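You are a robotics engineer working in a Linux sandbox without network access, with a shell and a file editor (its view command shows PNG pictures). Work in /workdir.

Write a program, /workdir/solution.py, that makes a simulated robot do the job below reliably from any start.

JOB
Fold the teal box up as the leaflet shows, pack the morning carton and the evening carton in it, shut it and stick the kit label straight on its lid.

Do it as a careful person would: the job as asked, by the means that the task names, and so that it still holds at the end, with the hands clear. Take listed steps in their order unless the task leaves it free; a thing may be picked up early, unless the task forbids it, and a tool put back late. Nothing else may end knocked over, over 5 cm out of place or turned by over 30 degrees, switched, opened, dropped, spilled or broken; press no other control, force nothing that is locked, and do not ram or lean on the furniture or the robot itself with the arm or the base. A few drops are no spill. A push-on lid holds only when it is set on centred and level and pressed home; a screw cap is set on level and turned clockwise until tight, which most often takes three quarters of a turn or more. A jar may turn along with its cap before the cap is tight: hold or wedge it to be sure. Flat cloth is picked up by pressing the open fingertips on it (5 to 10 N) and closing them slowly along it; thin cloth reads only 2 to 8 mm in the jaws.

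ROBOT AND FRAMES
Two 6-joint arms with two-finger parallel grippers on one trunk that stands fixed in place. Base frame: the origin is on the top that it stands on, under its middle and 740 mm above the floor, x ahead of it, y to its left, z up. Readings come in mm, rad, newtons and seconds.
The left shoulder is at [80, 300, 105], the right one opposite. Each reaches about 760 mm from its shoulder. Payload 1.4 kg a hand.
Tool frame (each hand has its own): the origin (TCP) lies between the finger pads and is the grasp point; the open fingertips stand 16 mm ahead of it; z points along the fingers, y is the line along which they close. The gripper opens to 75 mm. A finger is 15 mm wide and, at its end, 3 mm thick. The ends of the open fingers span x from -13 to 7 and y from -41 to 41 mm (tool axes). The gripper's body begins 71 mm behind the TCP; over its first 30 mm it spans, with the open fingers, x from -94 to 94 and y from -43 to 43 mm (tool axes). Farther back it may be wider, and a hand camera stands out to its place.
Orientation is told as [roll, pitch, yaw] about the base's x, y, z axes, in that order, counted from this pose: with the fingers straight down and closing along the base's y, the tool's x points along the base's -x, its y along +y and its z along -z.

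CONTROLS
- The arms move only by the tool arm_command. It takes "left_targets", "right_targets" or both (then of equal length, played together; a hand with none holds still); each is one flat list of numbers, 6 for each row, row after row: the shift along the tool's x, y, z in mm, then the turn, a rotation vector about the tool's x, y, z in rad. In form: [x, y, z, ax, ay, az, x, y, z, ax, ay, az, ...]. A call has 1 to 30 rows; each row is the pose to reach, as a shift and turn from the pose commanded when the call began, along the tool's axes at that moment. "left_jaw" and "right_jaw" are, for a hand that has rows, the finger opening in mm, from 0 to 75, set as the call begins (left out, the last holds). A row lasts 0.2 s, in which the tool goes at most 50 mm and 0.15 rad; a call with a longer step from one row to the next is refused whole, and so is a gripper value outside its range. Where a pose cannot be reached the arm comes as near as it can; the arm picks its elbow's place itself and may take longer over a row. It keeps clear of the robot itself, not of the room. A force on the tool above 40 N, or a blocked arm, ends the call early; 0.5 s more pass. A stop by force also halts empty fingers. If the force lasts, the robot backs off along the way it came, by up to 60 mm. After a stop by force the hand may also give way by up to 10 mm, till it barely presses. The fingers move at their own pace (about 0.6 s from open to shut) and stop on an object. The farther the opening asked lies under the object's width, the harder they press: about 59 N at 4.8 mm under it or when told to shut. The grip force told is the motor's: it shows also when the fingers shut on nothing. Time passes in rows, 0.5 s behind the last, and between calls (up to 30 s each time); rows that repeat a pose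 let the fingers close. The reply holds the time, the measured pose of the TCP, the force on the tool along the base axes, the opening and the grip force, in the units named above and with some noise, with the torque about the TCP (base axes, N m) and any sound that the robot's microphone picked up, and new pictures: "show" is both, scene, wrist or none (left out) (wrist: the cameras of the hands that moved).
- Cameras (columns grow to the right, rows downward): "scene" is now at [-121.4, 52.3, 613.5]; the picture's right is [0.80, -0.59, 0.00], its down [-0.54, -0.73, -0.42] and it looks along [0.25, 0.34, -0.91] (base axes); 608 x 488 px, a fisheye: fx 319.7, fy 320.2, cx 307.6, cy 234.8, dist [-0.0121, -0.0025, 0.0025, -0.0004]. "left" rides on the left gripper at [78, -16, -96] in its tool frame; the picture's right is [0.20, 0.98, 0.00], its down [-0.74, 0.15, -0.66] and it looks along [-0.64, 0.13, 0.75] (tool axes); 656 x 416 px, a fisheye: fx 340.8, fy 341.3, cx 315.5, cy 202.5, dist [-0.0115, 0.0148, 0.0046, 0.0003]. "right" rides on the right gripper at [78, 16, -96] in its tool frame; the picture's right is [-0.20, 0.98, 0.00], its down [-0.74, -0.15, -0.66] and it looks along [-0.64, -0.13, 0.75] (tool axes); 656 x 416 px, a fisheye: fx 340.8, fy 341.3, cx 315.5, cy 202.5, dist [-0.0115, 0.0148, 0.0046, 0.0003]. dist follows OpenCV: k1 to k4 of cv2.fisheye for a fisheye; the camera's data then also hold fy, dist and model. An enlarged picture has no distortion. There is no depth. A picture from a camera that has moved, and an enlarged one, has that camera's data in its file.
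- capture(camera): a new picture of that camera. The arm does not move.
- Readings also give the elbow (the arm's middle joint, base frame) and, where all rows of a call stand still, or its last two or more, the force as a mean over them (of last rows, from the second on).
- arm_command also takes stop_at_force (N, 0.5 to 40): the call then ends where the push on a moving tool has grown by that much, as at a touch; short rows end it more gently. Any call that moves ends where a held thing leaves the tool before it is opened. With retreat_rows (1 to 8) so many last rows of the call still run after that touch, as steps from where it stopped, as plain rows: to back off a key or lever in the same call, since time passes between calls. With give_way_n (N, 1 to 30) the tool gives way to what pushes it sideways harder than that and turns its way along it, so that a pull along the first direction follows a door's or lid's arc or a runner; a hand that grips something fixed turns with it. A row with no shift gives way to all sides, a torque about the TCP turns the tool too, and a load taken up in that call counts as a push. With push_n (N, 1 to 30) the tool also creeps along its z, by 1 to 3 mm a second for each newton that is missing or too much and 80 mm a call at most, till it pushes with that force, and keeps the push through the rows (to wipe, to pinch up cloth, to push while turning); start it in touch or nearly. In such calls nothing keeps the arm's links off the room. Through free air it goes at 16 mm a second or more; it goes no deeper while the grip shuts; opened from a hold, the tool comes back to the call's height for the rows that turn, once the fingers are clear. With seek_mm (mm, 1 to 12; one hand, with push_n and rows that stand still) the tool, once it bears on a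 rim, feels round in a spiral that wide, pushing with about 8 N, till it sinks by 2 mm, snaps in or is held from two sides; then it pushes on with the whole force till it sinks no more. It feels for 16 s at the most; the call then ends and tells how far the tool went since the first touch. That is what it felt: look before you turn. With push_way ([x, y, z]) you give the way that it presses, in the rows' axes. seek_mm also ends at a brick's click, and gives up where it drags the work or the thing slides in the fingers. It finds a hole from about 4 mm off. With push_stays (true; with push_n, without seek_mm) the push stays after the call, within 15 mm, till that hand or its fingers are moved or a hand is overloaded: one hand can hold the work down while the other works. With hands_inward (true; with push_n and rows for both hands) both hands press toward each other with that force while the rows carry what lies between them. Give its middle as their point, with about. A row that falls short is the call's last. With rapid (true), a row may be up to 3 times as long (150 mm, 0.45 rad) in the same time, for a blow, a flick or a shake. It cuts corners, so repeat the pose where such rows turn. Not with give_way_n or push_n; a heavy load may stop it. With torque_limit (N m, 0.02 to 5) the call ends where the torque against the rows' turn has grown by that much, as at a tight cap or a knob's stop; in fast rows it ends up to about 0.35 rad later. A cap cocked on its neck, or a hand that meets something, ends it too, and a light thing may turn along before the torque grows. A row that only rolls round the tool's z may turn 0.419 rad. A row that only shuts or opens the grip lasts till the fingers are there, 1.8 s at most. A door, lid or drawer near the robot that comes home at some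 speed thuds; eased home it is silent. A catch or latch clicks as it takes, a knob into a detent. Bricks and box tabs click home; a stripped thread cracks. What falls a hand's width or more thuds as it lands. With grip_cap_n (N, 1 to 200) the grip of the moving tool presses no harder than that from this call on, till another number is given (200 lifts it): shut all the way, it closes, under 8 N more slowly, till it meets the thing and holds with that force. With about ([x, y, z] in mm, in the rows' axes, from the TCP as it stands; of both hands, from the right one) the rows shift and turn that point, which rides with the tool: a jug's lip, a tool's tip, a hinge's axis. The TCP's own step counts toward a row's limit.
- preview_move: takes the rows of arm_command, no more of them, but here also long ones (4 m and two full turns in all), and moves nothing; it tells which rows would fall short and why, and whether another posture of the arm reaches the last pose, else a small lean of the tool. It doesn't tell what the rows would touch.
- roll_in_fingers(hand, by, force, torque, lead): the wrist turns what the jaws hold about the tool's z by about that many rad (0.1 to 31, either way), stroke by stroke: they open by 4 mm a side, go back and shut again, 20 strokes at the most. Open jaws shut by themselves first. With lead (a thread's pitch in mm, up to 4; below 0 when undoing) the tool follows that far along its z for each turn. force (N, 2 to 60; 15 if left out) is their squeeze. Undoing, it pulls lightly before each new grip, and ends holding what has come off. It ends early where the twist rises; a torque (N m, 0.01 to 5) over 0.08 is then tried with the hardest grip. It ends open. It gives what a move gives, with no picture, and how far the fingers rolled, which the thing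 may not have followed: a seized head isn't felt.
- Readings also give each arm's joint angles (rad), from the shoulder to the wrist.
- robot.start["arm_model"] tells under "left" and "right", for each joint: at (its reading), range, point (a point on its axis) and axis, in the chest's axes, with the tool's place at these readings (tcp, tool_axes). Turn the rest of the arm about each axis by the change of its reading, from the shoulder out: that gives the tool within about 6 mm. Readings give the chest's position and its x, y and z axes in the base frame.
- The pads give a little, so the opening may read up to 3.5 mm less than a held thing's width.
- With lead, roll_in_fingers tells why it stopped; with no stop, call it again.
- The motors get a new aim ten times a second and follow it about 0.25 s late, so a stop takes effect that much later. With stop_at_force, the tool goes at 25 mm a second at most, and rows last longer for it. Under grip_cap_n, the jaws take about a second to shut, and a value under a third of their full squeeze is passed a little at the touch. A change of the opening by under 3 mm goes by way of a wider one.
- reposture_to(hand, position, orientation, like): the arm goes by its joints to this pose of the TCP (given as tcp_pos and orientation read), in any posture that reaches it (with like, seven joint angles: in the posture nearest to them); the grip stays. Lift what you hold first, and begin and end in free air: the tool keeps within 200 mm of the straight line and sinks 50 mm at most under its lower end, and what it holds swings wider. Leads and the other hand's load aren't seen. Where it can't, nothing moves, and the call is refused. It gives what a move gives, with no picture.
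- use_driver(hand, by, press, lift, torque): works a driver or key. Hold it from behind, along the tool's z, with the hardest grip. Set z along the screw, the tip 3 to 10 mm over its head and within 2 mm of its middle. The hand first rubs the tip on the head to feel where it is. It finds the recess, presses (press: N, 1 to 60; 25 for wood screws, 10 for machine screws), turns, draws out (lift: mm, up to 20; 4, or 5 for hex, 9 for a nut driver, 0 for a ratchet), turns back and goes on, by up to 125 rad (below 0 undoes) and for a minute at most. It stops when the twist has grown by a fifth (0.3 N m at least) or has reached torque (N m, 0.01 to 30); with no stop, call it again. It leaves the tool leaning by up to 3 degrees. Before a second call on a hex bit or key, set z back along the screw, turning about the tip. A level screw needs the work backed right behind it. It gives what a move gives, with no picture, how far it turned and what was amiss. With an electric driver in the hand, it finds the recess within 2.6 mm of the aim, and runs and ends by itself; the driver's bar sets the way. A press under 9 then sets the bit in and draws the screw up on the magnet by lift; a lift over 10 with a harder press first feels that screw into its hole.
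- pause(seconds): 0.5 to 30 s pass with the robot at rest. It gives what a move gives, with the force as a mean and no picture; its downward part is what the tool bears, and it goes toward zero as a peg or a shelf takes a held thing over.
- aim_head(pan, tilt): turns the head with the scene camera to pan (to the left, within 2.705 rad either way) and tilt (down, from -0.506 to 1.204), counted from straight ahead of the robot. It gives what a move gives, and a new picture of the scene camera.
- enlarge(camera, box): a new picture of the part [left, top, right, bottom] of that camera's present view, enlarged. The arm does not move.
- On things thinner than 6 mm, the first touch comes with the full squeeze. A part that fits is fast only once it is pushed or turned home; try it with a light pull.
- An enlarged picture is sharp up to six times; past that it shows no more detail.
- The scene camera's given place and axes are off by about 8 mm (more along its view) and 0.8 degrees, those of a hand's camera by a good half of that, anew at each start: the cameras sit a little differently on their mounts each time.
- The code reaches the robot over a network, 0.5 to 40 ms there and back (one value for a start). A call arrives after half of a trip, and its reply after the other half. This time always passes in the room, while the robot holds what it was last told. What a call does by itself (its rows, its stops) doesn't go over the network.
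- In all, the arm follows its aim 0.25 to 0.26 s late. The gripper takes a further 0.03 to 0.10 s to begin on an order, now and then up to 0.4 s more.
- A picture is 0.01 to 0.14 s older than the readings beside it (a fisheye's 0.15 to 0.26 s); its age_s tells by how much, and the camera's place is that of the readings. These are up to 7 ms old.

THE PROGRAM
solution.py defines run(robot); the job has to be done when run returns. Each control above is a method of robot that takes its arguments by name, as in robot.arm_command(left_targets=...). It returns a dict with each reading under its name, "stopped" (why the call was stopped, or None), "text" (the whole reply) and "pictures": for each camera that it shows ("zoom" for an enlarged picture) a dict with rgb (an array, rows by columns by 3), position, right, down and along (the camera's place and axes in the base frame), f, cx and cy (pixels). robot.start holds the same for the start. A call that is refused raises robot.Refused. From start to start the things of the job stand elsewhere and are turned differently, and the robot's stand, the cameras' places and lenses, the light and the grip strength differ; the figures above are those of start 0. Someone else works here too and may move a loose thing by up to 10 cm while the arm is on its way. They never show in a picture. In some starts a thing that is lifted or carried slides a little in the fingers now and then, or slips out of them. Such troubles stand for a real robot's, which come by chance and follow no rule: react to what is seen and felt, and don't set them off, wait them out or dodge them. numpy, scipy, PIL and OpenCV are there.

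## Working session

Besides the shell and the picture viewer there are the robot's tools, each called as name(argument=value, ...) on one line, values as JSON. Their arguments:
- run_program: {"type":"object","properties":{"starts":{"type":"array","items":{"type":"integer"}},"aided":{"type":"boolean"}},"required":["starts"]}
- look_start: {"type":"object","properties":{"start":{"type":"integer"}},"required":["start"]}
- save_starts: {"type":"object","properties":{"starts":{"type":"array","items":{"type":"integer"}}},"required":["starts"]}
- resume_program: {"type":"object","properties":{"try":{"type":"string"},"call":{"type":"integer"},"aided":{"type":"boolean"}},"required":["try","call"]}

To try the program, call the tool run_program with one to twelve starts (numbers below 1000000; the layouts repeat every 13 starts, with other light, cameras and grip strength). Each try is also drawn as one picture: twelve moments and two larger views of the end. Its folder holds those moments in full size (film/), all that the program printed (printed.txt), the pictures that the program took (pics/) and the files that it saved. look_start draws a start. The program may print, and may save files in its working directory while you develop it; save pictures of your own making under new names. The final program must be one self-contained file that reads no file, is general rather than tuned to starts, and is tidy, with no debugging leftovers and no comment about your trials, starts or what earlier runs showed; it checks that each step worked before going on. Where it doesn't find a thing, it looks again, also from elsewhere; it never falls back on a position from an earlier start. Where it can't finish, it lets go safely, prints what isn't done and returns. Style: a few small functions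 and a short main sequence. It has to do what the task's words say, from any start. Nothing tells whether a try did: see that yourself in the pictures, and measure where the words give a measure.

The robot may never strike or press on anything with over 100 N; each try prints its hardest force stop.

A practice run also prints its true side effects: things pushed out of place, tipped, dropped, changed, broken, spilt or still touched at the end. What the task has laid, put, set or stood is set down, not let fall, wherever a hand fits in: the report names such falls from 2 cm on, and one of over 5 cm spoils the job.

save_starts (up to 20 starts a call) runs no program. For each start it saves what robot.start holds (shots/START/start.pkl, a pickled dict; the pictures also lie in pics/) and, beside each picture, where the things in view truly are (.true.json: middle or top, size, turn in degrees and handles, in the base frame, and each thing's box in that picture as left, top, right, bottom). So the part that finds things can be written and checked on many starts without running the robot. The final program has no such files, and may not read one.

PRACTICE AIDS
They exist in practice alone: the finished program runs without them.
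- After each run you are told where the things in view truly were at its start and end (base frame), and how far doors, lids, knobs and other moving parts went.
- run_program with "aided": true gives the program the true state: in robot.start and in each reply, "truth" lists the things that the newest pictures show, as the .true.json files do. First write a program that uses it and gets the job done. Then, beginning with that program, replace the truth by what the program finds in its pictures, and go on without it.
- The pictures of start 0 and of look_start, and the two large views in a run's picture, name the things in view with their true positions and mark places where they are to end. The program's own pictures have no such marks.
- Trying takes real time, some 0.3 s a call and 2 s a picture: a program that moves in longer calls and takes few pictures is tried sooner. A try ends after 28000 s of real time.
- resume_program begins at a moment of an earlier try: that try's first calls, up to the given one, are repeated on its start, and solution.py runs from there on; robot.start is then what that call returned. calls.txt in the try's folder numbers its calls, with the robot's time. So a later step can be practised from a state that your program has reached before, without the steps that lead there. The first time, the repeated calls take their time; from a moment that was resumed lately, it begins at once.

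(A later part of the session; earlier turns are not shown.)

```bash
cd /workdir/dev; cat rig.py plan.py fold.py
```

```text
from cal import *
import re  # top

# ---- Moving the arms ----

OPEN = 75.0
PARKED = np.array([-0.3, -0.3, 1.75, 1.1, 1.57, 0.0])
UPRIGHT = aim([0, 0, 0], -Z, -Y)
# Upright cylinders round the things, in their own frames: x, y and radius. The label stands for its feeder.
BULKS = {"label": [(0, -10, 42)] + [(x, y, 42) for x in (-28, 28) for y in (12, 68)],
         **dict.fromkeys(("morning", "evening"), [(-23, 0, 30), (23, 0, 30)])}


class Trouble(Exception):
    pass


class Arm:
    """One arm, led through stations: true poses, each with the force that the fingertips are to exert there."""

    def __init__(self, rig, hand):
        self.rig, self.hand, self.errors = rig, hand, ERROR_MEAN
        self.side, self.mirror = -SIDE[hand], np.array([-SIDE[hand], 1, 1])
        self.jaw, self.grip, self.load, self.trail, self.springs = OPEN, None, 0, [], None
        self.hear(rig.state)
        self.restart(self.read, lost=True)

    def restart(self, sent, lost):
        self.sent, self.wanted, self.drag, self.lost = sent, joints(self.hand, sent), np.zeros(6), lost
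        self.goal, self.push = true_pose(self.hand, self.errors, self.wanted), np.zeros(3)

    def hear(self, state):
        self.read = rpy_pose(state[self.hand + "_tcp_pos"], state[self.hand + "_orientation"])
        self.q, self.width = joints(self.hand, self.read), state[self.hand + "_gripper_width"]

    @property
    def other(self):
        return self.rig.arms["left" if self.hand == "right" else "right"]

    @property
    def strain(self):
        return joints(self.hand, self.sent) - FRICTION * self.drag - self.q

    @property
    def pose(self):
        return true_pose(self.hand, self.errors, self.q, STIFFNESS * self.strain)

    @property
    def felt(self):
        """The force that the fingertips exert, told by how far the soft joints give way."""
        return np.linalg.lstsq(levers(self.hand, self.q) / (STIFFNESS * FRICTION)[:, None], self.strain / FRICTION, rcond=None)[0]

    def at(self, where, stance, point=TIP, push=(0, 0, 0), box=None):
        """A station for a point of the hand, in the box's frame, mirrored so that x points to this hand's own side.

        The stance gives in degrees the hand's lean outward, its lean to the front and its spin from the front outward.
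        """
        (out, front, spin), box = np.radians(stance), self.rig.box if box is None else box
        T = shift(*self.mirror * where) @ turn("y", self.side * out) @ turn("x", front) @ turn("z", self.side * spin)
        return box @ T @ UPRIGHT @ shift(*-self.mirror[[1, 0, 2]] * point), box[:3, :3] @ (self.mirror * push)

    def where(self, point=TIP, pose=None):
        T = inverse(self.rig.box) @ (self.pose if pose is None else pose)
        return self.mirror * carry(T, self.mirror[[1, 0, 2]] * point)

    def lag(self, station):
        """How far the fingers have given way sideways from a station, in the axes that stations are given in."""
        behind = (inverse(self.pose) @ station[0])[:2, 3]
        return self.mirror * (self.rig.box[:3, :3].T @ self.pose[:3, :2] @ behind)

    def joints(self, T):
        return true_joints(self.hand, self.errors, T)

    def balls(self, q):
        """The balls that cover this arm with its fingertips and its load."""
        tips = [(4, -3, s * max(self.jaw, self.width) / 2, 3, 14) for s in (1, -1)]
        return balls(self.hand, q, tips + [(4, 0, 0, 5, self.load)])

    def room(self, T, jaw=0):
        """Millimetres by which poses keep clear of the joints' limits, the robot itself, the table and the things about."""
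        q, own = self.joints(T), balls(self.hand, joints(self.hand, T))[HAND_BALLS]
        height, parked = (own[..., 1:, 2] - own[..., 1:, 3]).min(-1), gap(own, balls(self.other.hand, PARKED)[UPPER_BALLS])
        own = np.concatenate([own, as_balls(carry(T[..., None, :, :], [(0, s * jaw / 2, 16) for s in (1, -1)]))], -2)
        return np.min([leeway(q), body_gap(balls(self.hand, q)), parked, post_gap(own, self.rig.obstacles()), height + 8], 0)

    def commands(self, path):
        """Joint commands that lead by as much as the joints' friction and the force will hold the arm back."""
        poses, pushes = (np.array(column) for column in zip(*path))
        wanted = np.clip(self.joints(poses), LOW + 0.03, HIGH - 0.03)
        led = wanted + give(self.hand, wanted, pushes)
        for i, q in enumerate(wanted):
            self.drag, self.wanted = np.clip(self.drag + 3 * (q - self.wanted) / FRICTION, -1, 1), q
            led[i] += FRICTION * self.drag
        self.goal, self.push = path[-1]
        return np.vstack([joints(self.hand, self.sent), np.clip(led, LOW + 0.015, HIGH - 0.015)])

    def strides(self, way):
        """The steps between joint angles, each as a share of the longest that a row may be."""
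        poses = forward(self.hand, way)
        return (length(to_row(inverse(poses[:-1]) @ poses[1:]).reshape(-1, 2, 3)) / [48, 0.143]).max(1)

    def way(self, stations, step=25.0):
        path = [(self.goal, self.push)]
        for station in stations:
            (T, push), (last, pushed) = station if isinstance(station, tuple) else (station, np.zeros(3)), path[-1]
            poses = between(last, T, step, least=length(push - pushed) / 2.5)
            path += [(P, pushed + (push - pushed) * (i + 1) / len(poses)) for i, P in enumerate(poses)]
        return path[1:]

    def move(self, *stations, jaw=None, cap=200, step=25.0, rest=0):
        path = self.way(stations, step)
        if self.springs is None:
            self.trail += [(inverse(self.rig.box) @ T, self.jaw) for T, _ in [(self.goal, 0)] + path[1:-1:2]]
        self.rig.play({self: path + path[-1:] * rest}, jaw, cap)
        self.rig.check(length(self.felt) < length(self.push) + 11, f"the {self.hand} hand is blocked")

    def pinch(self, cap, thinnest, thickest):
        self.move(self.goal, jaw=0, cap=cap, rest=6)
        self.rig.check(thinnest <= self.width <= thickest, f"the {self.hand} hand's grasp missed")

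    def leave(self, *stations, **options):
        """Moves on to a place in free air, from which there is no need to go back."""
        self.move(*stations, **options)
        self.trail, self.springs = [], None

    def rise(self, height, **options):
        self.leave(self.goal, shift(z=height) @ self.goal, **options)

    def will_leave(self, *steps, springs=()):
        """Lays down the stations and jaw openings by which the hand is to let go, and how folds will then spring back."""
        self.trail, self.springs = [(inverse(self.rig.box) @ station[0], jaw) for station, jaw in steps[::-1]], springs

    def release(self):
        """Gets clear of the box by the way that was laid down, or else by the way that the hand came."""
        self.rig.folds.update(self.springs or {})
        trail, self.grip, self.springs = self.trail[::-1], None, None
        for jaw, steps in itertools.groupby(trail, key=lambda step: step[1]):
            poses = [self.rig.box @ T for T, _ in steps]
            del self.trail[-len(poses):]
            self.rig.play({self: self.way([self.goal] * (1 if jaw == self.jaw else 4) + poses, 18)}, None if jaw == self.jaw else jaw)

    def route(self, end):
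        """Joint angles by which the arm gets to the end with the most room, straight or by way of two more postures."""
        about, chance = np.vstack([self.other.balls(self.other.q), self.rig.rims()]), self.rig.chance
        posts = np.vstack([self.rig.obstacles(), (0, 0, 2000, 0, 0)])

        def room(q):
            own = self.balls(q)
            reach = carry(turn("z", SIDE[self.hand] * q[:, 0]), own[:, 1, :3] - [60, 300 * SIDE[self.hand], 0])[:, 0]
            return np.min([gap(own, about), post_gap(own, posts), body_gap(own) + 8, reach - 25], 0)

        def shortfall(stops):
            way = np.concatenate([np.linspace(a, b, 4 + int(12 * np.abs(b - a).max()))[1:] for a, b in zip(stops, stops[1:])])
            needed = np.minimum((np.abs(way[:, None] - stops[[0, -1]]).max(2) * 40 + ends).min(1), 25)
            return np.linalg.norm(np.maximum(needed - room(way), 0), 4)

        stops = np.linspace(self.wanted, end, 4)
        ends, spare = room(stops[[0, -1]]) - 3, np.array([0.1, 0.1, 0.1, 0.1, 0.5, 0.1])
        least = shortfall(stops)
        for size in np.resize([0.1, 0.2, 0.4], 300):
            if least < 3:
                break
            other, change = stops.copy(), chance.normal(0, 0.6, 6) + chance.uniform(0, 2, 6) * (PARKED - stops[1:3].mean(0))
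            other[1:3] = np.clip(stops[1:3] + size * chance.uniform(0, 1, (2, 1)) * change, LOW + spare, HIGH - spare)
            if (short := shortfall(other)) < least:
                stops, least = other, short
        if least > 8: self.rig.note(f"tight route {least:.0f}", self)  # dev
        self.rig.check(least < 28, f"the {self.hand} arm finds no free way")
        return stops

    def travel(self, station, jaw=None):
        """Lets go of the box and goes through free air to a station, joint by joint."""
        self.release()
        if self.lost:
            T = forward(self.hand, np.clip(joints(self.hand, shift(z=5) @ self.read), LOW + 0.04, HIGH - 0.04))
            self.rig.call("reposture_to", hand=self.hand, position=T[:3, 3].tolist(), orientation=pose_rpy(T).tolist())
            self.restart(T, lost=False)
        self.jaw = self.jaw if jaw is None else jaw
        stops = self.route(np.clip(self.joints(station[0] if isinstance(station, tuple) else station), LOW + 0.03, HIGH - 0.03))
        way = [np.linspace(a, b, int(15 * self.strides(np.linspace(a, b, 13)).max()) + 2)[1:] for a, b in zip(stops, stops[1:])]
        self.rig.play({self: [(T, np.zeros(3)) for T in true_pose(self.hand, self.errors, np.vstack(way))]}, jaw)

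    def park(self, posture=PARKED):
        if np.abs(self.wanted - posture).max() > 0.15:
            self.travel(forward(self.hand, posture))

    def look(self):
        self.rig.call("pause", seconds=0.5)
        view = View(self.rig.robot.capture(camera=self.hand)["pictures"][self.hand])
        view.pose = self.pose @ mount(self.hand) @ from_row(self.errors[16:])
        return view


class Rig:
    """The robot, and what is known of the box and of the things about it."""

    def __init__(self, robot):
        self.robot, self.state, self.chance = robot, robot.start, np.random.default_rng(0)
        self.arms = {hand: Arm(self, hand) for hand in SIDE}
        self.box, self.folds, self.things, self.mishaps, self.clicked = SAME, {}, {}, [], False
        self.scene, self.scene_error, self.borders, self.walls = None, SAME, None, []

    def note(self, *args, **kwargs): pass  # dev

    def check(self, good, complaint):
        if not good:
            raise Trouble(complaint)

    def call(self, control, **arguments):
        try:
            self.state = getattr(self.robot, control)(**arguments)
        except self.robot.Refused as refusal:
            raise Trouble(str(refusal)) from refusal
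        self.clicked |= "click" in self.state["text"]
        for arm in self.arms.values():
            arm.hear(self.state)
        return self.state

    def obstacles(self):
        things = [(*carry(T, (x, y, 0))[:2], radius, T[2, 3], 0) for name, T in self.things.items() for x, y, radius in BULKS[name]]
        return np.array(things + self.walls, float).reshape(-1, 5)

    def rims(self):
        return as_balls(carry(self.box, folded(self.folds)[::3]))

    def park(self):
        for arm in sorted(self.arms.values(), key=lambda arm: arm.grip is not None):
            arm.park()

    def play(self, paths, jaw=None, cap=200):
        """Plays the arms' paths together; the jaw and the cap on its force are those of the first arm."""
        n, first = max(len(path) for path in paths.values()), next(iter(paths))
        ways = {arm: arm.commands((path + path[-1:] * n)[:n]) for arm, path in paths.items()}
        parts = np.floor(np.max([arm.strides(way) for arm, way in ways.items()], 0)).astype(int) + 1
        marks = np.cumsum(np.repeat(1 / parts, parts))
        order = {} if jaw is None else {first.hand + "_jaw": float(jaw), "grip_cap_n": cap}
        first.jaw = first.jaw if jaw is None else jaw
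        for chunk in np.split(marks, range(30, len(marks), 30)):
            for arm, way in ways.items():
                poses = forward(arm.hand, np.transpose([np.interp(chunk, range(n + 1), column) for column in way.T]))
                order[arm.hand + "_targets"], arm.sent = to_row(inverse(arm.sent) @ poses).ravel().tolist(), poses[-1]
            reply, order = self.call("arm_command", **order), {}
            if reply["stopped"] or re.search(rf"would meet|out of reach.*: row (\d+, )*{len(chunk)} \(", reply["text"]):
                return self.take_up(paths, chunk, reply["stopped"] or "a pose was out of reach")

    def take_up(self, paths, chunk, why):
        """A stop resets both arms' commands. They go on if all it means is that card has left fingers that carry nothing."""
        before = {arm: (arm.goal, arm.push) for arm in self.arms.values()}
        for arm in before:
            arm.restart(arm.read, lost=True)
        stop = re.search(r"row (\d+) \((\w+) hand\).*left the tool", why)
        self.check(stop and not self.arms[stop[2]].load and not self.arms[stop[2]].grip, why)
        done = int(chunk[min(int(stop[1]), len(chunk)) - 1])
        self.play({arm: arm.way(paths.get(arm, [])[done:] or [station]) for arm, station in before.items()})
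from find import *

# ---- Choosing the box's place by rehearsing a step ----


class StandIn(Arm):
    """An arm that only notes the stations that it is sent to."""

    pose = property(lambda self: self.goal)
    felt = property(lambda self: self.push)

    def travel(self, station, jaw=None):
        self.release()
        self.rig.play({self: self.way([station], 999)[-1:]}, jaw)

    def park(self):
        self.release()
        self.rig.busy.pop(self.hand, None)


class Rehearsal(Rig):
    """Goes through a step without the robot, to tell how much room the arms would have with the box at other places."""

    def __init__(self, rig, hand, step):
        super().__init__(rig.robot)
        self.real, self.folds, self.borders, self.walls = rig, dict(rig.folds), 0 * LANES, rig.walls
        self.arms, self.busy, self.moments = {hand: StandIn(self, hand) for hand in SIDE}, {}, []
        step(self.arms[hand])

    def check(self, good, complaint):
        pass

    def call(self, control, **arguments):
        pass

    def play(self, paths, jaw=None, cap=200):
        for arm, path in paths.items():
            arm.jaw = arm.jaw if jaw is None else jaw
            for arm.goal, arm.push in path[::-5][::-1]:
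                self.busy[arm.hand] = arm.goal, arm.push, arm.jaw
                self.moments.append(dict(self.busy))

    def room(self, places):
        rooms, known = [], {}
        for moment in self.moments:
            for hand, (T, push, jaw) in moment.items():
                if id(T) not in known:
                    arm = self.real.arms[hand]
                    q = arm.joints(places @ T)
                    # The robot keeps clear of itself by the poses that it is told, which lead by what the joints give.
                    led = q + give(hand, q, places[..., :3, :3] @ push)
                    known[id(T)] = own = balls(hand, np.stack([joints(hand, places @ T), led]))
                    rooms += [arm.room(places @ T, jaw), leeway(led) + 12, body_gap(own[1])]
            if len(moment) == 2:
                rooms.append(gap(*(known[id(T)][..., :13, :] for T, *_ in moment.values())).min(0))
        self.rooms = rooms  # dev
        return np.min(rooms, 0)


def crowding(rig, places, spare):
    """How badly the box would be in the way of the other things at each of the places."""
    rim, posts = carry(places[..., None, :, :], folded(rig.folds)[::5]), rig.obstacles()
    gaps = (length(rim[..., None, :2] - posts[:, :2]) - posts[:, 2]).min(-2)
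    return (np.maximum(spare - gaps, 0) * np.minimum(posts[:, 3], 60) / 10).max(-1)


def overhang(rig, places, points):
    """How far points of the box lie beyond the free table."""
    spots = carry(places[..., None, :, :], np.array(points, float))
    return (spots[..., 0] - np.interp(spots[..., 1], LANES, rig.borders)).max(-1)


def ill_luck(rig, attempt, places):
    """How often an attempt has gone wrong with the box at about each of the places."""
    return sum(np.exp(-length(place_of(inverse(B) @ places) / [30, 30, 0.2]) ** 2) for failed, B in rig.mishaps if failed == attempt)


def judge(rig, hand, step, spare=8):
    """A function that tells how good places of the box are for a step: by the room, up to 15, less what speaks against them."""
    rehearsal = Rehearsal(rig, hand, step)

    def merit(places):
        over = overhang(rig, places, [(-70, 51.5, 0), (70, 51.5, 0)]) + spare
        against = crowding(rig, places, 8) + 2 * np.maximum(over, 0) + 6 * ill_luck(rig, (step, hand), places)
        return np.minimum(rehearsal.room(places), 15) - against

    return merit


def all_of(*merits):
    return lambda places: np.min([merit(places) for merit in merits], 0)


def any_of(*merits):
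    return lambda places: np.max([merit(places) for merit in merits], 0)


def best_place(rig, merit, start):
    """The best merit that a random search finds not needlessly far from a start, and its place."""
    found = start
    for spread in (1, 1, 0.4, 0.15):
        others = place_of(found) + spread * rig.chance.uniform(-1, 1, (250, 3)) * [70, 200, 0.6]
        places = np.concatenate([[found], place(*others.T)])
        score, found = best(zip(merit(places) - length(place_of(inverse(start) @ places) * [0.02, 0.02, 3]), places))
    return score, found
from lay import *

# ---- Back wall, front wall and ears ----


def hold(arm, spot, force, stance):
    """Presses the flat card onto the table with the shut fingers."""
    def at(z, force=0):
        return arm.at((*spot, z), stance, CORNER, -force * Z)

    arm.other.park()
    arm.travel(at(35), jaw=1)
    arm.move(at(20), at(12), at(7), at(CARD), at(CARD, force))
    arm.will_leave((at(35), 1))


def follow(arm, at, angles, parts, most):
    """Goes along an arc in several parts, each of which makes up for the hand's lag in the one before."""
    lag = np.zeros(3)
    for part in np.array_split(angles, parts):
        arm.move(*[at(angle, lag) for angle in part], step=14)
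        behind = arm.lag(at(part[-1], 0))
        arm.rig.note(f"follow {np.round(part[-1])} {behind}", arm)  # dev
        arm.rig.check(length(behind) < 2 * most, f"the {arm.hand} hand is stuck")
        lag = np.clip(lag + behind, -most, most)


def lift_lid(arm):
    """One open finger's corner presses against the wing's cut edge and takes it up from the table by friction."""
    point, outward = (CORNER[0], -22.5, CORNER[2]), ray(Y, X, 19)

    def at(angle, behind=0, force=0, lift=0):
        spot = (95, 51.5, 0) + 145 * ray(Y, Z, angle) + behind * outward
        edge = shift(*arm.mirror * spot) @ hinged(0 * Z, "z", -19 * arm.side) @ hinged(0 * Z, "x", 0.5 * angle - 8)
        push = lift * ray(Y, Z, angle + 90) - force * ray(outward, Z, angle)
        return arm.at(0 * Z, (30, 0, 90), point, box=arm.rig.box @ edge)[0], arm.rig.box[:3, :3] @ (arm.mirror * push)

    hold(arm.other, (0, -10), 13, (25, 0, 90))
    arm.travel(at(14, 16), jaw=45)
    arm.move(*[at(angle, 8) for angle in (8, 4, 2, 1)], at(0, 7, 0, -2), at(0, 3, 1.5, -1.5), at(0, 0, 3.5, -1), at(0, 0, 5.5, -1), rest=1)
    arm.will_leave((at(32, 25), 45))
    arm.rig.note("bite", arm, point=point)  # dev
    arm.move(at(0, 0, 5.5, -0.5), *[at(a, 0, min(5.5, 7 - a / 10), min(1.2, a / 8)) for a in np.r_[0:2:0.4, 2:8:1.2, 8:41:2.5]])
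    arm.rig.note("lifted", arm, point=point)  # dev
    arm.rig.check(length(arm.where(point)[1:] - [51.5, 0]) > 138, "the finger slipped off the card's edge")
    arm.rig.call("pause", seconds=4)
    arm.rig.folds["back"] = 18
    arm.move(*[at(20 + 20 * share, 0, 3 * share, share) for share in (0.8, 0.6, 0.4, 0.2, 0)], at(20, 9))


def sweep_back(arm, stance, force, top):
    """The shut fingers reach behind the wing's edge and lead the lid and the back wall up; the crease needs time to set."""
    start = arm.rig.folds.get("back") or 18

    def at(angle, shifted=0, force=0, bite=0):
        upright = max(angle, 90)
        where = (97, 51.5, 1.5) + 145 * ray(Y, Z, angle) - min(19, 1.5 * start) * ray(Y, Z, upright) - 4 * ray(Y, Z, upright + 90)
        push = force * ray(Y, Z, angle + 90) - bite * max(0, np.cos(np.radians(angle))) ** 2 * ray(Y, Z, angle)
        return arm.at(where + shifted, stance(angle), CORNER, push)

    behind = (12 + start / 6) * Y
    arm.travel(at(start, behind + 40 * Z), jaw=1)
    arm.move(at(start, behind), at(start), at(start, bite=2.6), step=12)
    follow(arm, lambda angle, lag: at(angle, lag, force * min(1, (angle - start) / 20), 2.6), np.linspace(start + 4, top, 16), 4, 15)
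    arm.rig.call("pause", seconds=9)
    arm.rig.folds["back"] = 0.54 * top
    arm.move(*[at(top - share * (0.42 * top + 10), 0, (1 - share) * force) for share in np.linspace(0, 1, 9)], step=16)
    arm.rise(35)


def bend_back(arm):
    hold(arm.other, (20, -10), 13, (25, 0, 90))
    sweep_back(arm, lambda angle: (35, -10 + 0.3 * angle, min(70 + angle / 3, 90)), 1.1, 88)


def raise_back(arm):
    hold(arm.other, (120, 0), 13, (40, 0, 0))
    sweep_back(arm, lambda angle: (38, 8, 90), 1.3, 142)


def bend_front(arm):
    """Tips the box onto its back, takes the front wall that then stands in the air and folds it against the table."""
    rig, back = arm.rig, arm.rig.folds.get("back") or 42

    def on_lid(angle, above=0):
        return arm.at((40, 51.5, 5 + above) + 85 * ray(Y, Z, angle), (25, 0, 90), CORNER)

    def on_wall(tilt, slope, before=0, above=0):
        box = rig.box @ hinged((0, 51.5, 0), "x", -tilt) @ hinged((0, -51.5, 1.5), "x", tilt + 90 - slope)
        return arm.at((30, -51.5 - before, 34 - before / 4 + above), (30, 0, 90), CORNER, box=box)

    if rig.folds.get("base"):
        arm.travel(on_wall(back, back + 35, 22, 45), jaw=60)
    else:
        arm.travel(on_lid(back, 35), jaw=1)
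        arm.move(*[on_lid(angle) for angle in np.linspace(back + 10, 12, 10)], step=12)
        rig.note("tipped", arm)  # dev
        arm.leave(on_lid(12, 130), on_wall(back, back + 35, 22, 45), jaw=60)
    arm.move(on_wall(back, back + 35, 22), step=12)
    arm.pinch(30, 1, 6)
    rig.note("pinched", arm)  # dev
    arm.move(*[on_wall(share * back, 102 + share * (back - 67), share * 22) for share in np.linspace(1, 0, 14)], rest=14)
    rig.folds.update(base=0, front=54)
    arm.move(on_wall(0, 85))
    arm.will_leave((on_wall(0, 85, 20, 10), 50), (on_wall(0, 85, 20, 50), 50))


def on_front(arm, slope=91, force=0, lifted=0, above=0):
    box = shift(z=lifted) @ arm.rig.box @ hinged((0, -51.5, 1.5), "x", 90 - slope)
    lean = 20 if arm.rig.folds.get(arm.hand + " outer") else 33
    return arm.at((62, -51.5, 32 + above), (lean, 0, 90), CORNER, -force * Z, box)


def on_side(arm, slope=90, force=0, lifted=0):
    along = -5 if arm.rig.folds.get(arm.other.hand + " inner", 0) > 75 else 12
    return arm.at((85, along, 26 + lifted), (0, 50, 0), TIP, -force * Z)


def grip_front(arm):
    """Takes the leaning front wall between the upright fingers, which sets it upright, and presses it onto the table."""
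    def astride_front(slope, above=0):
        return shift(*arm.rig.box[:3, 1] * (3 - 45 * np.cos(np.radians(slope)))) @ on_front(arm, 85, above=above - 2)[0], 0 * Z

    slope = arm.rig.folds.get("front", 54)
    arm.travel(astride_front(slope, 50), jaw=50)
    arm.move(astride_front(slope), step=14)
    arm.pinch(40, 1, 6)
    arm.grip, arm.rig.folds["front"], rest = on_front, 90, max(slope - 2, 62)
    arm.will_leave((astride_front(rest, 5), 50), (astride_front(rest, 50), 50), springs={"front": rest})
    if slope < 60:
        arm.move(on_front(arm), on_front(arm, 100, 6), rest=20)
    arm.move(on_front(arm), on_front(arm, force=8))
    arm.rig.note("gripped", arm, point=CORNER)  # dev


def grip_side(arm):
    """Clamps a finished side wall, and with it the ears within."""
    before = shift(*arm.rig.box[:3, :3] @ [15 * arm.side, -35, 0]) @ on_side(arm, lifted=60)[0], 0 * Z
    arm.travel(before, jaw=34)
    arm.move(on_side(arm, lifted=50), on_side(arm), step=14)
    arm.pinch(45, 6.5, 12)
    arm.grip = on_side
    arm.will_leave((on_side(arm, lifted=50), 30), (before, 30))
    arm.move(on_side(arm, force=8))
    arm.rig.note("clamped", arm)  # dev


def take_hold(arm, grip):
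    if arm.grip is not grip:
        arm.rig.park()
        locate(arm.rig)
        (grip_front if grip is on_front else grip_side)(arm)
        locate(arm.rig)


def fold_flap(arm, name, at, force, top):
    """Pushes an ear or a wing well past its place, to which it then springs back."""
    start = arm.rig.folds.get(name, 0)
    arm.travel(at(start - 18, 35 * X + 25 * Z), jaw=1)
    arm.move(at(start - 18, 25 * X), at(start - 18), step=14)
    follow(arm, lambda angle, lag: at(angle, lag, force), np.linspace(start, top, 12), 3, 8)
    arm.rig.call("pause", seconds=5)
    arm.rig.folds[name] = 88
    arm.leave(*[at(angle) for angle in (130, 110, 90, 70)], at(70, 30 * X + 28 * Z))


def fold_ear(arm, wall):
    take_hold(arm.other, on_front)
    s = PANELS[wall][1][1]
    leaning = hinged((0, s * 51.5, 1.5), "x", s * (arm.rig.folds[wall] - 90))

    def at(angle, shifted=0, force=0):
        way = ray(X, -s * Y, angle + 90)
        where = carry(leaning, (85, s * 51.5, 34) + 34 * ray(X, -s * Y, angle) - 8 * way)
        stance = (21, 0, 90) if wall == "front" else (42, 30, np.interp(angle, [70, 130], [0, 80]))
        return arm.at(where + shifted, stance, TIP, force * way)

    fold_flap(arm, f"{arm.hand} {wall} ear", at, 1.3, 154 + 4 * s)


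def fold_front_ear(arm):
    fold_ear(arm, "front")


def fold_back_ear(arm):
    fold_ear(arm, "back")
```

```bash
cd /workdir/dev; cat box.py find.py lay.py
```

```text
from kin import *

# ---- The box: its x points to its right side, its y to the lid; folds are angles in degrees ----

CARD, LID_TOP = 3.0, 60.0
# Panels of the flat blank: parent, direction from the crease, distance of the crease, corners counter-clockwise.
# The middle panels give their right half alone. The base's angle is the whole box's tilt about its back edge.
MIDDLE_PANELS = {
    "base": (None, (0, 1), 51.5, [(88.2, -51.5), (88.2, 51.5)]),
    "front": ("base", (0, -1), 51.5, [(85, -110.3), (85, -51.5)]),
    "back": ("base", (0, 1), 51.5, [(85, 51.5), (85, 110.5)]),
    "lid": ("back", (0, 1), 110.5, [(76.6, 110.5), (76.6, 210)]),
    "tuck": ("lid", (0, 1), 210, [(72.8, 210), (72.8, 242.5), (71.2, 250), (66.8, 256.4), (60.4, 260.7), (52.8, 262.3)]),
}
SIDE_PANELS = {
    "outer": ("base", 88.2, [(88.2, -53), (147.3, -53), (147.3, 53), (88.2, 53)]),
    "top": ("outer", 147.3, [(147.3, -49), (154.1, -48.6), (154.1, 48.6), (147.3, 49)]),
    "inner": ("top", 154.1, [(154.1, -48.6), (210.5, -45.7), (210.5, 45.7), (154.1, 48.6)]),
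    "front ear": ("front", 85, [(85, -108), (107, -106.7), (131.1, -92.5), (131.1, -58.5), (127.5, -54.8), (85, -54.8)]),
    "back ear": ("back", 85, [(85, 54.8), (127.5, 54.8), (131.1, 58.5), (131.1, 92.5), (107, 106.7), (85, 108)]),
    "wing": ("lid", 76.6, [(76.6, 112.5), (84, 113.3), (92, 117), (102, 124), (111, 133), (120, 144), (127, 155.3),
                           (127, 186), (76.6, 203.5)]),
}


def list_panels():
    panels = {name: (parent, way, at, half + [(-x, y) for x, y in half[::-1]])
              for name, (parent, way, at, half) in MIDDLE_PANELS.items()}
    for side, s in (("right", 1), ("left", -1)):
        for name, (parent, at, corners) in SIDE_PANELS.items():
            parent = f"{side} {parent}" if parent in SIDE_PANELS else parent
            panels[f"{side} {name}"] = (parent, (s, 0), at, [(s * x, y) for x, y in corners[::s]])
    return panels


def list_rims(step=5.0):
    """Points along all panels' edges: the panel's number, the point and the edge's direction, which corners lack."""
    rims = []
    for number, (*_, corners) in enumerate(PANELS.values()):
        ring = np.c_[corners, np.zeros(len(corners))]
        for a, b in zip(ring, np.roll(ring, -1, 0)):
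            n = max(1, int(length(b - a) / step))
            rims += [(number, a + t * (b - a), unit(b - a) * (t > 0)) for t in np.r_[0, (np.arange(n) + 0.5) / n]]
    return [np.array(column) for column in zip(*rims)]


def draw_blank():
    numbers = np.full((600, 600), 255, np.uint8)
    for number, (*_, corners) in enumerate(PANELS.values()):
        cv2.fillConvexPoly(numbers, np.round(corners).astype(np.int32) + 300, number)
    return numbers


PANELS = list_panels()
BLANK = draw_blank()
RIM_PANEL, RIM_POINT, RIM_WAY = list_rims()
RIM_CORNER = ~RIM_WAY.any(1)
CREASES = np.array([shift(dx * at, dy * at, CARD / 2) @ turn("z", np.arctan2(-dx, dy)) for _, (dx, dy), at, _ in PANELS.values()])


def panel_at(points):
    x, y, _ = np.moveaxis(np.clip(np.round(points) + 300, 0, 599).astype(int), -1, 0)
    return BLANK[y, x]


def panel_frames(folds):
    """Where each panel's flat coordinates have gone."""
    frames, bends = {}, CREASES @ turn("x", np.radians([folds.get(name, 0) for name in PANELS])) @ inverse(CREASES)
    for name, bend in zip(PANELS, bends):
        frames[name] = frames.get(PANELS[name][0], SAME) @ bend
    return frames


def folded(folds, panels=RIM_PANEL, points=RIM_POINT):
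    return carry(np.array(list(panel_frames(folds).values()))[panels], points)
from rig import *

# ---- Finding things ----

LANES = np.arange(-400, 401, 10.0)
TOPS = {"blank": CARD, "morning": 17, "evening": 17, "label": 75}


def screens(rig):
    """Balls round all of the robot that may stand before the head's camera."""
    return np.vstack([arm.balls(joints(arm.hand, arm.pose)) for arm in rig.arms.values()] + [BODY[BODY[:, 2] > 0]]) + [0, 0, 0, 7]


def look_about(rig, pan=0.0):
    rig.scene = View(rig.call("aim_head", pan=pan, tilt=1.1)["pictures"]["scene"], rig.scene_error, screens(rig))
    return rig.scene


def look_at(rig, points, border=15):
    """An enlarged picture of the points from the head's camera."""
    uv, size = rig.scene.pixels(points), np.array(rig.scene.red.shape[::-1])
    half = min(np.ptp(uv, axis=0).max() / 2 + border, size[1] / 2 - 1)
    middle = np.clip((uv.min(0) + uv.max(0)) / 2, half, size - half - 1)
    part = np.r_[middle - half, middle + half].astype(int).tolist()
    return View(rig.robot.enlarge(camera="scene", box=part)["pictures"]["zoom"], rig.scene_error, screens(rig))


def recognise(view, name, guess, span, turns=range(0, 360, 10)):
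    """The pose of a thing's top face in the plane of a guess and within a span of it, or None."""
    cell = 7 if name == "blank" else 3
    score, T = match(view, name, match(view, name, guess, span, turns, cell)[1], 2 * cell, range(-7, 8), cell / 3)
    steps, drawn = np.arange(-270.0, 270), np.full((540, 540), 255, np.uint8)
    for colour, corners in PATTERNS[name]:
        cv2.fillConvexPoly(drawn, np.int32(corners) + 270, colour)
    seen = view.plan(view.colours, T, steps, steps)
    shown = min(seen[drawn == colour, colour].mean() for colour in dict(PATTERNS[name]))
    view.score = score + round(shown, 1) * 100  # dev
    return T if score > 0.35 and shown > 0.5 else None


def search(rig, names):
    """Looks for things with the head, to all sides and with the arms in other postures if need be."""
    found = {}
    for pan, lean in itertools.product((0.0, -0.8, 0.8), (0, 0.45, -0.35)):
        for arm in rig.arms.values():
            arm.park(PARKED + lean * np.array([1, 1, -1, 0, 0, 0]))
        look_about(rig, pan)
        for name in [name for name in names if name not in found]:
            span, cell, border = (350, 7, 150) if name == "blank" else (700, 4, 55)
            rough = match(rig.scene, name, shift(150, 0, TOPS[name]), span, range(0, 360, 10), cell)[1]
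            if (T := recognise(view := look_at(rig, [rough[:3, 3]], border), name, rough, 45)) is not None:
                found[name] = T
            rig.note(f"search {name} {view.score:.2f} {place_of(rough if T is None else T) * [1, 1, 57.3]}")  # dev
        if len(found) == len(names):
            break
    rig.park()
    if pan or lean:
        look_about(rig)
    rig.check(len(found) == len(names), f"not to be seen: {', '.join(set(names) - set(found))}")
    return found


def find_borders(rig):
    """Finds, lane by lane, how far the dark table lies free ahead: up to its edge or to the foot of the standing leaflet."""
    xs, view = np.arange(200, 620, 4.0), rig.scene
    points = np.stack(np.meshgrid(xs, LANES, [0]), -1)[:, :, 0]
    view.screens = np.vstack([view.screens, [(x, y, height * 0.7, radius + 25) for x, y, radius, height, _ in rig.obstacles()]])
    grey = view.plan(view.green, SAME, xs, LANES)
    hidden = view.screened(points) | (grey == 0) | (panel_at(carry(inverse(rig.box), points)) < 255)
    rise = np.log(grey[:, 4:] + 1) - np.log(grey[:, :-4] + 1)
    steps = median_filter(rise * ~maximum_filter(hidden, (3, 9))[:, 2:-2], (3, 1)) > 0.2
    border = np.where(steps.any(1), steps.argmax(1) + 3, len(xs) - 1)
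    seen = (hidden & (xs > 290) & (xs < xs[border, None])).sum(1) < 3
    seen[border.argmin()] |= not seen.any()
    rig.borders = median_filter(np.minimum(xs[border], np.interp(LANES, LANES[seen], median_filter(xs[border[seen]], 7))), 5)
    # Where the table is deep, what cuts the view of it short is something that stands on it.
    if np.percentile(rig.borders, 80) > 450:
        rig.walls = [(x + 135, y, 140, 265, 0.45) for x, y in zip(rig.borders[::4], LANES[::4]) if x < 480]
    rig.note(f"borders {rig.borders[::4].astype(int)} walls {len(rig.walls)}")  # dev


def survey(rig):
    """Finds the flat blank, the cartons, the label and the free part of the table."""
    rig.things, rig.walls = search(rig, TOPS), []
    rig.box = shift(z=-CARD) @ rig.things.pop("blank")
    find_borders(rig)


def locate(rig, panels=()):
    """Finds the box anew, with the angles of its standing walls and of some more panels."""
    if rig.scene is None:
        return
    panels = dict.fromkeys([wall for wall in ("back", "front") if rig.folds.get(wall)] + list(panels))
    ranges = {name: (-70, 0) if name == "base" else (0, 110) for name in panels}
    box, folds, share = fit_box(look_at(rig, rig.rims()[:, :3]), rig.box, rig.folds, ranges)
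    if share < 0.45 and not any(arm.trail for arm in rig.arms.values()):
        rig.note(f"poor fit {share:.2f}")  # dev
        rig.park()
        agreement, steps = overlap(look_about(rig), rig.box), np.arange(-120, 121, 20)
        places = rig.box @ place(*grid(steps, steps, np.arange(-0.9, 1, 0.15)))
        rig.box = best((agreement(B, rig.folds), B) for B in places)[1]
        box, folds, share = fit_box(look_at(rig, rig.rims()[:, :3], 25), rig.box, rig.folds, ranges)
    rig.fitted = box, folds, share, panels  # dev
    rig.note("located", box=True)  # dev
    rig.check(share > 0.3, "the box does not look as it should")
    rig.box = box
    rig.folds.update({name: folds[name] if abs(folds[name]) > 7 else 0 for name in panels})
from plan import *

# ---- The flat blank: learning the arms' errors from it, and laying it out ----

# The middle and the mean radius of its friction on the table.
BALANCE, SPREAD = np.array([0.0, 50.0, 0.0]), 125.0
# Spots on the right half of its edge where a fingertip may push it, with the way inward.
EDGES = [(20, -110.3, 0, 1), (70, -110.3, 0, 1), (131, -78, -1, 0), (185, -47, 0, 1), (210.5, -28, -1, 0), (210.5, 28, -1, 0),
         (185, 47, 0, -1), (131, 78, -1, 0), (127, 170, -1, 0), (105, 194, -0.33, -0.94), (73, 230, -1, 0), (30, 262, 0, -1)]


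def viewpoints(arm, count):
    """Widely differing poses above the middle of the table, from each of which the hand's camera sees much of the blank."""
    rig = arm.rig
    rim, middle = carry(rig.box, RIM_POINT[::3]), [215, 0.5 * rig.box[1, 3] + 60 * SIDE[arm.hand], 0]

    def draw(roll):
        p = middle + rig.chance.uniform([-110, -130, 35], [110, 130, 110])
        away = unit((p - [60, 300 * SIDE[arm.hand], 0]) * [1, 1, 0])
        lean = rig.chance.uniform(-0.1, 0.9) * away + rig.chance.uniform(-0.5, 0.5) * np.cross(away, Z)
        return aim(p, lean - Z, -away) @ turn("z", roll + rig.chance.uniform(-0.3, 0.3))

    for roll in np.linspace(-1.5, 1.5, count):
        poses = np.array([draw(roll) for _ in range(300)])
        poses = poses[arm.room(poses) > 28][:12]
        cameras = (poses @ mount(arm.hand))[:, None]
        rays = unit(carry(inverse(cameras), rim))
        seen = (rays[..., 2] > 0.6) & (np.abs(rays[..., 1] + 0.15) < 0.4)
        yield from poses[np.argsort((seen * unit(cameras[..., :3, 3] - rim)[..., 2]).sum(1))[-1:]]


def calibrate(rig):
    """Learns the errors of both arms and of the head's camera, and the blank's exact place, from their views of it."""
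    sights, tips, before = {}, {}, rig.box
    for hand, arm in rig.arms.items():
        looks = []
        for T in viewpoints(arm, 11):
            arm.travel(T, jaw=OPEN)
            looks.append((arm.look(), arm.q))
        arm.park()
        sights[hand] = [(q, *sight) for view, q in looks if (sight := sight_blank(view, rig.box))]
        rig.note(f"sights {len(sights[hand])} of {len(looks)}")  # dev
        rig.check(len(sights[hand]) > 5, f"the {hand} hand's camera hardly sees the box")
        tips[hand] = looks[0][0], sight_fingertips([view for view, _ in looks], mount(hand))
    locate(rig)
    rig.check(length(place_of(inverse(before) @ rig.box)) < 12, "the box was moved while the hands looked at it")
    errors, blank, rest = fit_errors(sights, tips, rig.box)
    sight = sight_blank(view := look_at(rig, rig.rims()[:, :3]), rig.box)
    rig.note(f"calibrated {rest:.2f}")  # dev
    rig.check(sight and rest < 4, "the cameras' views of the box do not agree")
    rig.box, rig.scene_error = blank, rig.scene_error @ inverse(view.pose) @ blank @ sight[0]
    for hand, arm in rig.arms.items():
        arm.errors = errors[hand]


def list_pushes():
    """The ways to push the flat blank: the spot on its edge, the direction and how the blank then moves, step by step."""
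    pushes = []
    for (x, y, dx, dy), s, slant in itertools.product(EDGES, (1, -1), (-0.3, 0, 0.3)):
        spot, way = np.array([s * x, y, 0.0]), carry(turn("z", slant), [s * dx, dy, 0])
        spin = np.cross(spot - BALANCE, way) / (SPREAD**2 + np.sum((spot - BALANCE) ** 2))
        step = shift(*spot + 8 * way) @ turn("z", 8 * spin[2]) @ shift(*-spot)
        pushes.append((spot, way, [np.linalg.matrix_power(step, n) for n in range(26)]))
    return [np.array(column) for column in zip(*pushes)]


def pushing_pose(arm, spot, way, places):
    """The room for it and the pose in the blank's frame with which trailing fingertips can follow it through the places."""
    across = np.cross(way, Z)
    poses = np.array([aim(spot, lean * across - trail * way - Z, camera) for trail in (0.15, 0.4)
                      for lean in (-0.6, -0.3, 0, 0.3, 0.6) for camera in (across, -across, way)])
    poses = poses @ shift(np.where(poses[:, 2, 0] > 0, 5, -5.8), 0, -16.3)
    ends = np.array([places[0] @ shift(*-20 * way), places[-1]])
    return best(zip(arm.room(np.vstack([ends, shift(z=40) @ ends, places[::4]])[:, None] @ poses).min(0), poses))


def plan_push(rig, goal):
    """The push that brings the blank nearest to the goal: its spot's number, arm, pose and direction, and the places passed."""
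    spots, ways, steps = list_pushes()
    places = rig.box @ steps
    off = length(carry(places, BALANCE) - carry(goal, BALANCE))
    rearmost = carry(places[..., None, :, :], RIM_POINT[RIM_CORNER])[..., 0].min(-1)
    risk = crowding(rig, places, 5) + 4 * np.maximum(overhang(rig, places, [BALANCE]) + 30, 0) + 5 * np.maximum(-110 - rearmost, 0)
    cost = np.hypot(0.8 * off, 150 * place_of(inverse(goal) @ places)[..., 2]) + 0.3 * off
    cost += risk + 2 * np.maximum.accumulate(risk, 1) + [[150 * ill_luck(rig, i // 3, rig.box)] for i in range(len(spots))]
    for i, n in zip(*np.unravel_index(np.argsort(cost[:, 1:], None), (len(spots), 25))):
        for arm in sorted(rig.arms.values(), key=lambda arm: arm.side * carry(rig.box, spots[i])[1]):
            room, T = pushing_pose(arm, spots[i], ways[i], places[i, :n + 2])
            if room > 10:
                return int(i) // 3, arm, T, ways[i], places[i, :n + 2]
    raise Trouble("the flat box lies out of reach")


def push_blank(arm, T, way, places):
    rig, poses = arm.rig, np.vstack([[places[0] @ shift(*-16 * way)], places @ shift(*-2 * way)]) @ T
    pushes = np.vstack([0 * Z, 0 * Z, 1.2 * places[1:, :3, :3] @ way]) - 0.6 * Z
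    # Beyond the table's edge the card droops, so the fingertips go lower there.
    poses = shift(z=-np.clip(0.4 * (overhang(rig, poses, [TIP]) - 15), 0, 10)) @ poses
    arm.travel(shift(z=40) @ poses[0], jaw=1)
    arm.will_leave()
    arm.move(shift(z=8) @ poses[0], *zip(poses, pushes), step=9)
    rig.note(f"pushed {len(places)} {place_of(places[-1]) * [1, 1, 57.3]}", arm)  # dev
    arm.leave(shift(z=12) @ places[-1] @ shift(*-6 * way) @ T, shift(z=40) @ places[-1] @ T)
    rig.box = places[-1]
    arm.park()
    locate(rig)


def lay_out(rig, merit):
    """Pushes the flat blank to a place of good merit, with its lid pointing away from the robot."""
    score, goal = best_place(rig, merit, rig.box if rig.walls else place(np.median(rig.borders) - 110, rig.box[1, 3] / 2, -np.pi / 2))
    for _ in range(20):
        rig.note(f"goal {place_of(goal) * [1, 1, 57.3]} {score:.0f} now {merit(rig.box):.0f}")  # dev
        if merit(rig.box) > score - 8 or (np.abs(place_of(inverse(goal) @ rig.box)) < [12, 9, 0.06]).all():
            return
        number, arm, T, way, places = plan_push(rig, goal)
        rig.mishaps.append((number, rig.box))
        push_blank(arm, T, way, places)
        start, end, now = carry(np.array([places[0], places[-1], rig.box]) @ T, TIP)
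        if length(now - start) > 0.3 * length(end - start):
            rig.mishaps.pop()
    raise Trouble("the flat box could not be brought between the arms")
```

```bash
cd /workdir/dev; ls ../dev_v1 | tr '\n' ' '; echo; cat ../dev_v1/side.py; sed -n '/\[26[0-9]\]/,$p' ../runs/068_start10*/out.txt | cut -c1-230 | head -40
```

```text
__pycache__ ana.py box.py cal.py cal_10.pkl cal_23.pkl calls.py e1.py e2.py e3.py e4.py e5.py e6.py e7.py e8.py e9.py fake.py fold.py geo.py kin.py lab.py label.py lay.py lid.py main.py mont.py old pack.py rig.py rig0.py saves see.py show.py side.py t1.py t10.py t2.py t3.py t4.py t5.py t6.py t7.py t8.py t9.py tf.py use.sh 
from fold import *

BLADE = (-9.4, -6.5, -11.3)


def on_side(arm, above=0, force=0, box=None):
    return arm.at((85, -5 if "wing" in str(arm.rig.folds) else 12, 26 + above), (0, 50, 0), TIP, -force * Z, box)


def grip_side(arm):
    arm.travel(on_side(arm, 60), jaw=34)
    arm.move(on_side(arm), step=14)
    arm.move(on_side(arm), jaw=0, rest=5, grip_cap_n=45)
    arm.move(on_side(arm, force=8))
    note(arm.rig, "clamped", arm)  # dev


def release_side(arm):
    arm.move(on_side(arm))
    arm.move(on_side(arm), jaw=30, rest=2)
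    arm.move(on_side(arm, 50), shift(*arm.rig.box[:3, :3] @ [15 * arm.side, -35, 0]) @ on_side(arm, 60)[0])


def behind_side(arm, angle, force=0, shifted=(0, 0, 0)):
    where = (88.2, -26, 1.5) + 104 * ray(X, Z, angle) + shifted
    return arm.at(where, (np.interp(angle, [20, 90], [42, 10]), angle / 3.5, (angle - 96) / 4), TIP, force * ray(X, Z, angle + 90))


def astride(arm, depth, lean, jaw, push=(-1.5, 0, 0), angle=90):
    """The outer fingertip against the outer wall, so far below its top."""
    where = (89.7, -8, 1.5) + (59 - depth) * ray(X, Z, angle)
    return arm.at(where, (lean, 28, 0), (0.5, -jaw / 2, 16), push)


def roll_over(arm):
    """Pushes the outer wall upright and the inner one over its top, and ends with the fingers astride them."""
    def rolling(angle, jaw=0):
        way = ray(X, Z, angle + 90)
        return arm.at((88, -8, 60.6) + 46 * ray(X, Z, angle) - 4 * way, (12, 28, 0), (0.5, jaw / 2, 16), 1.4 * way - 0.3 * X)

    if arm.rig.folds.get(arm.hand + " inner", 0) < 30:
        arm.travel(behind_side(arm, 25, shifted=35 * X + 30 * Z), jaw=1)
        arm.move(*[behind_side(arm, angle, 0.7) for angle in np.linspace(25, 90, 8)])
        arm.move(*[rolling(angle) for angle in range(95, 150, 6)])
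        arm.move(rolling(155, 20), rolling(160, 45), *[rolling(angle, 60) for angle in range(165, 190, 4)], jaw=60)
    else:
        arm.travel(astride(arm, -45, 45, 75, (0, 0, 0), 32), jaw=75)
        arm.move(*[astride(arm, 13, np.interp(angle, [45, 90], [45, 12]), 75, -0.5 * X, angle) for angle in range(30, 91, 10)])
    arm.move(astride(arm, 13, 12, 46), astride(arm, 15, 12, 46), astride(arm, 18, 12, 46), jaw=46, rest=2)
    arm.rig.call("pause", seconds=9)
    note(arm.rig, "rolled", arm)  # dev


def seat_tab(arm):
    """Squeezes the two walls lightly and strokes down them, which sinks the tab into its slot, then presses it home."""
    def stroke(depth, force):
        return arm.at((85, -28 + 0.53 * depth, 60.6 - depth), (0, 28, 0), TIP, (0, 0.3 * force, -force))

    def on_top(height, force=0):
        return arm.at((80.5, -5, height), (66, 25, 0), (-4, -4.3, 2), (0.1 * force, 0, -force))

    rig = arm.rig
    rig.clicked = False
    rig.folds.update({f"{arm.hand} {panel}": 90 for panel in ("outer", "top", "inner")})
    arm.move(astride(arm, 26, 4, 46), astride(arm, 38, -3, 46, (-1, 0, -4)), step=8)
    for _ in range(3):
        try:
            arm.move(astride(arm, 38, -3, 36, (-0.5, 0, -2)), jaw=36, grip_cap_n=200)
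            arm.move(*[astride(arm, 38, -2, jaw, -2 * Z) for jaw in (28, 20, 12)], *[stroke(38, force) for force in (2, 3, 5)],
                     *[stroke(depth, 7) for depth in range(41, 53, 2)], stroke(51, 4), jaw=8.9, grip_cap_n=25)
        except Slip:
            arm.other.move(arm.other.last)
        note(rig, "stroked", arm)  # dev
        if rig.clicked:
            break
    arm.move(stroke(48, 0), jaw=30, rest=1)
    arm.rise(70)
    arm.travel(on_top(85), jaw=1)
    arm.move(on_top(70), on_top(63, 2), on_top(62, 14), step=5, rest=4)
    note(rig, "pressed", arm)  # dev
    arm.move(on_top(63), on_top(85))
    check(rig.clicked, f"the {arm.hand} tab did not click into its slot")
[262] down r:(190.5 -23.1 35.3) e(4.6 2.9 -1.8) F(-4.1 -0.2 -1.6) w0.0 l:(57.9 -59.9 35.6) e(0.3 1.9 2.4) F(-1.0 2.1 -7.0) w2.6  box[290,20,2]-93/0 F72 lBE86 lFE81 rBE87 rFE86 rI11 rO14 rT12
[264] up r:(87.4 -23.4 106.6) e(-0.8 2.6 1.1) F(-0.6 -0.5 0.1) w0.0  box[290,20,2]-93/0 F90 lBE86 lFE81 rI5 rT6
[267] located q0.96 B(291.0 16.1 -94.2) err(0.9 -0.3 -0.7) B68/68 F91/90 rO48/47 
=== call 268 t=568 real=1042 fold_side_right
[268] >> close_first_side right 11  
[271] located q0.93 B(294.5 16.6 -95.7) err(0.3 0.2 -0.2) B68/69 F58/57 
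[276] gripped r:(58.6 -52.1 37.0) e(-3.4 -1.1 5.0) F(0.1 0.1 -9.0) w2.4  box[291,24,2]-94/0 B69 F91 lBE86 lFE81 rBE87 rFE87 rO46
[277] located q0.98 B(291.7 19.8 -95.6) err(1.2 -0.6 -1.1) B69/69 F92/91 
[281] wedged l:(58.5 12.2 45.5) e(0.8 7.2 6.8) F(1.5 -1.9 -11.8) w0.1  box[291,23,2]-94/0 B82 F91 lBE80 lFE79 rBE87 rFE87 rO46
[285] located q0.81 B(292.1 19.3 -95.3) err(0.6 -0.2 -0.8) B81/82 F61/92 
[291] rolled r:(68.3 -9.9 52.6) e(1.1 -1.9 5.3) F(-2.7 1.4 -3.6) w46.1  box[291,23,2]-94/0 F92 lBE79 lFE79 rI32 rT74
[294] stroked r:(85.2 -5.2 11.4) e(0.2 -4.2 1.8) F(-0.1 2.3 -5.9) w9.3  box[291,23,2]-94/0 B82 lBE79 lFE79 rI104 rT76
[296] stroked r:(85.3 -9.1 8.0) e(0.3 -8.1 -1.6) F(0.3 2.5 -4.5) w9.2  box[291,23,2]-94/0 F91 lBE78 lFE79 rI104 rT77
[298] stroked r:(85.6 -9.2 6.2) e(0.6 -8.2 -3.4) F(0.3 2.4 -3.9) w9.7  box[291,23,2]-94/0 F91 lBE78 lFE78 rI105 rT76
TROUBLE the right tab did not click into its slot ['close_first_side', 'seat_tab']
[298] then l:(59.3 12.4 45.0) e(1.2 7.5 6.3) F(0.9 -1.7 -12.0) w0.1 r:(85.6 -9.2 6.2) e(0.6 -8.2 -3.4) F(0.3 2.4 -3.9) w9.7  box[291,23,2]-94/0 F91 lBE78 lFE78 rI105 rT76
```

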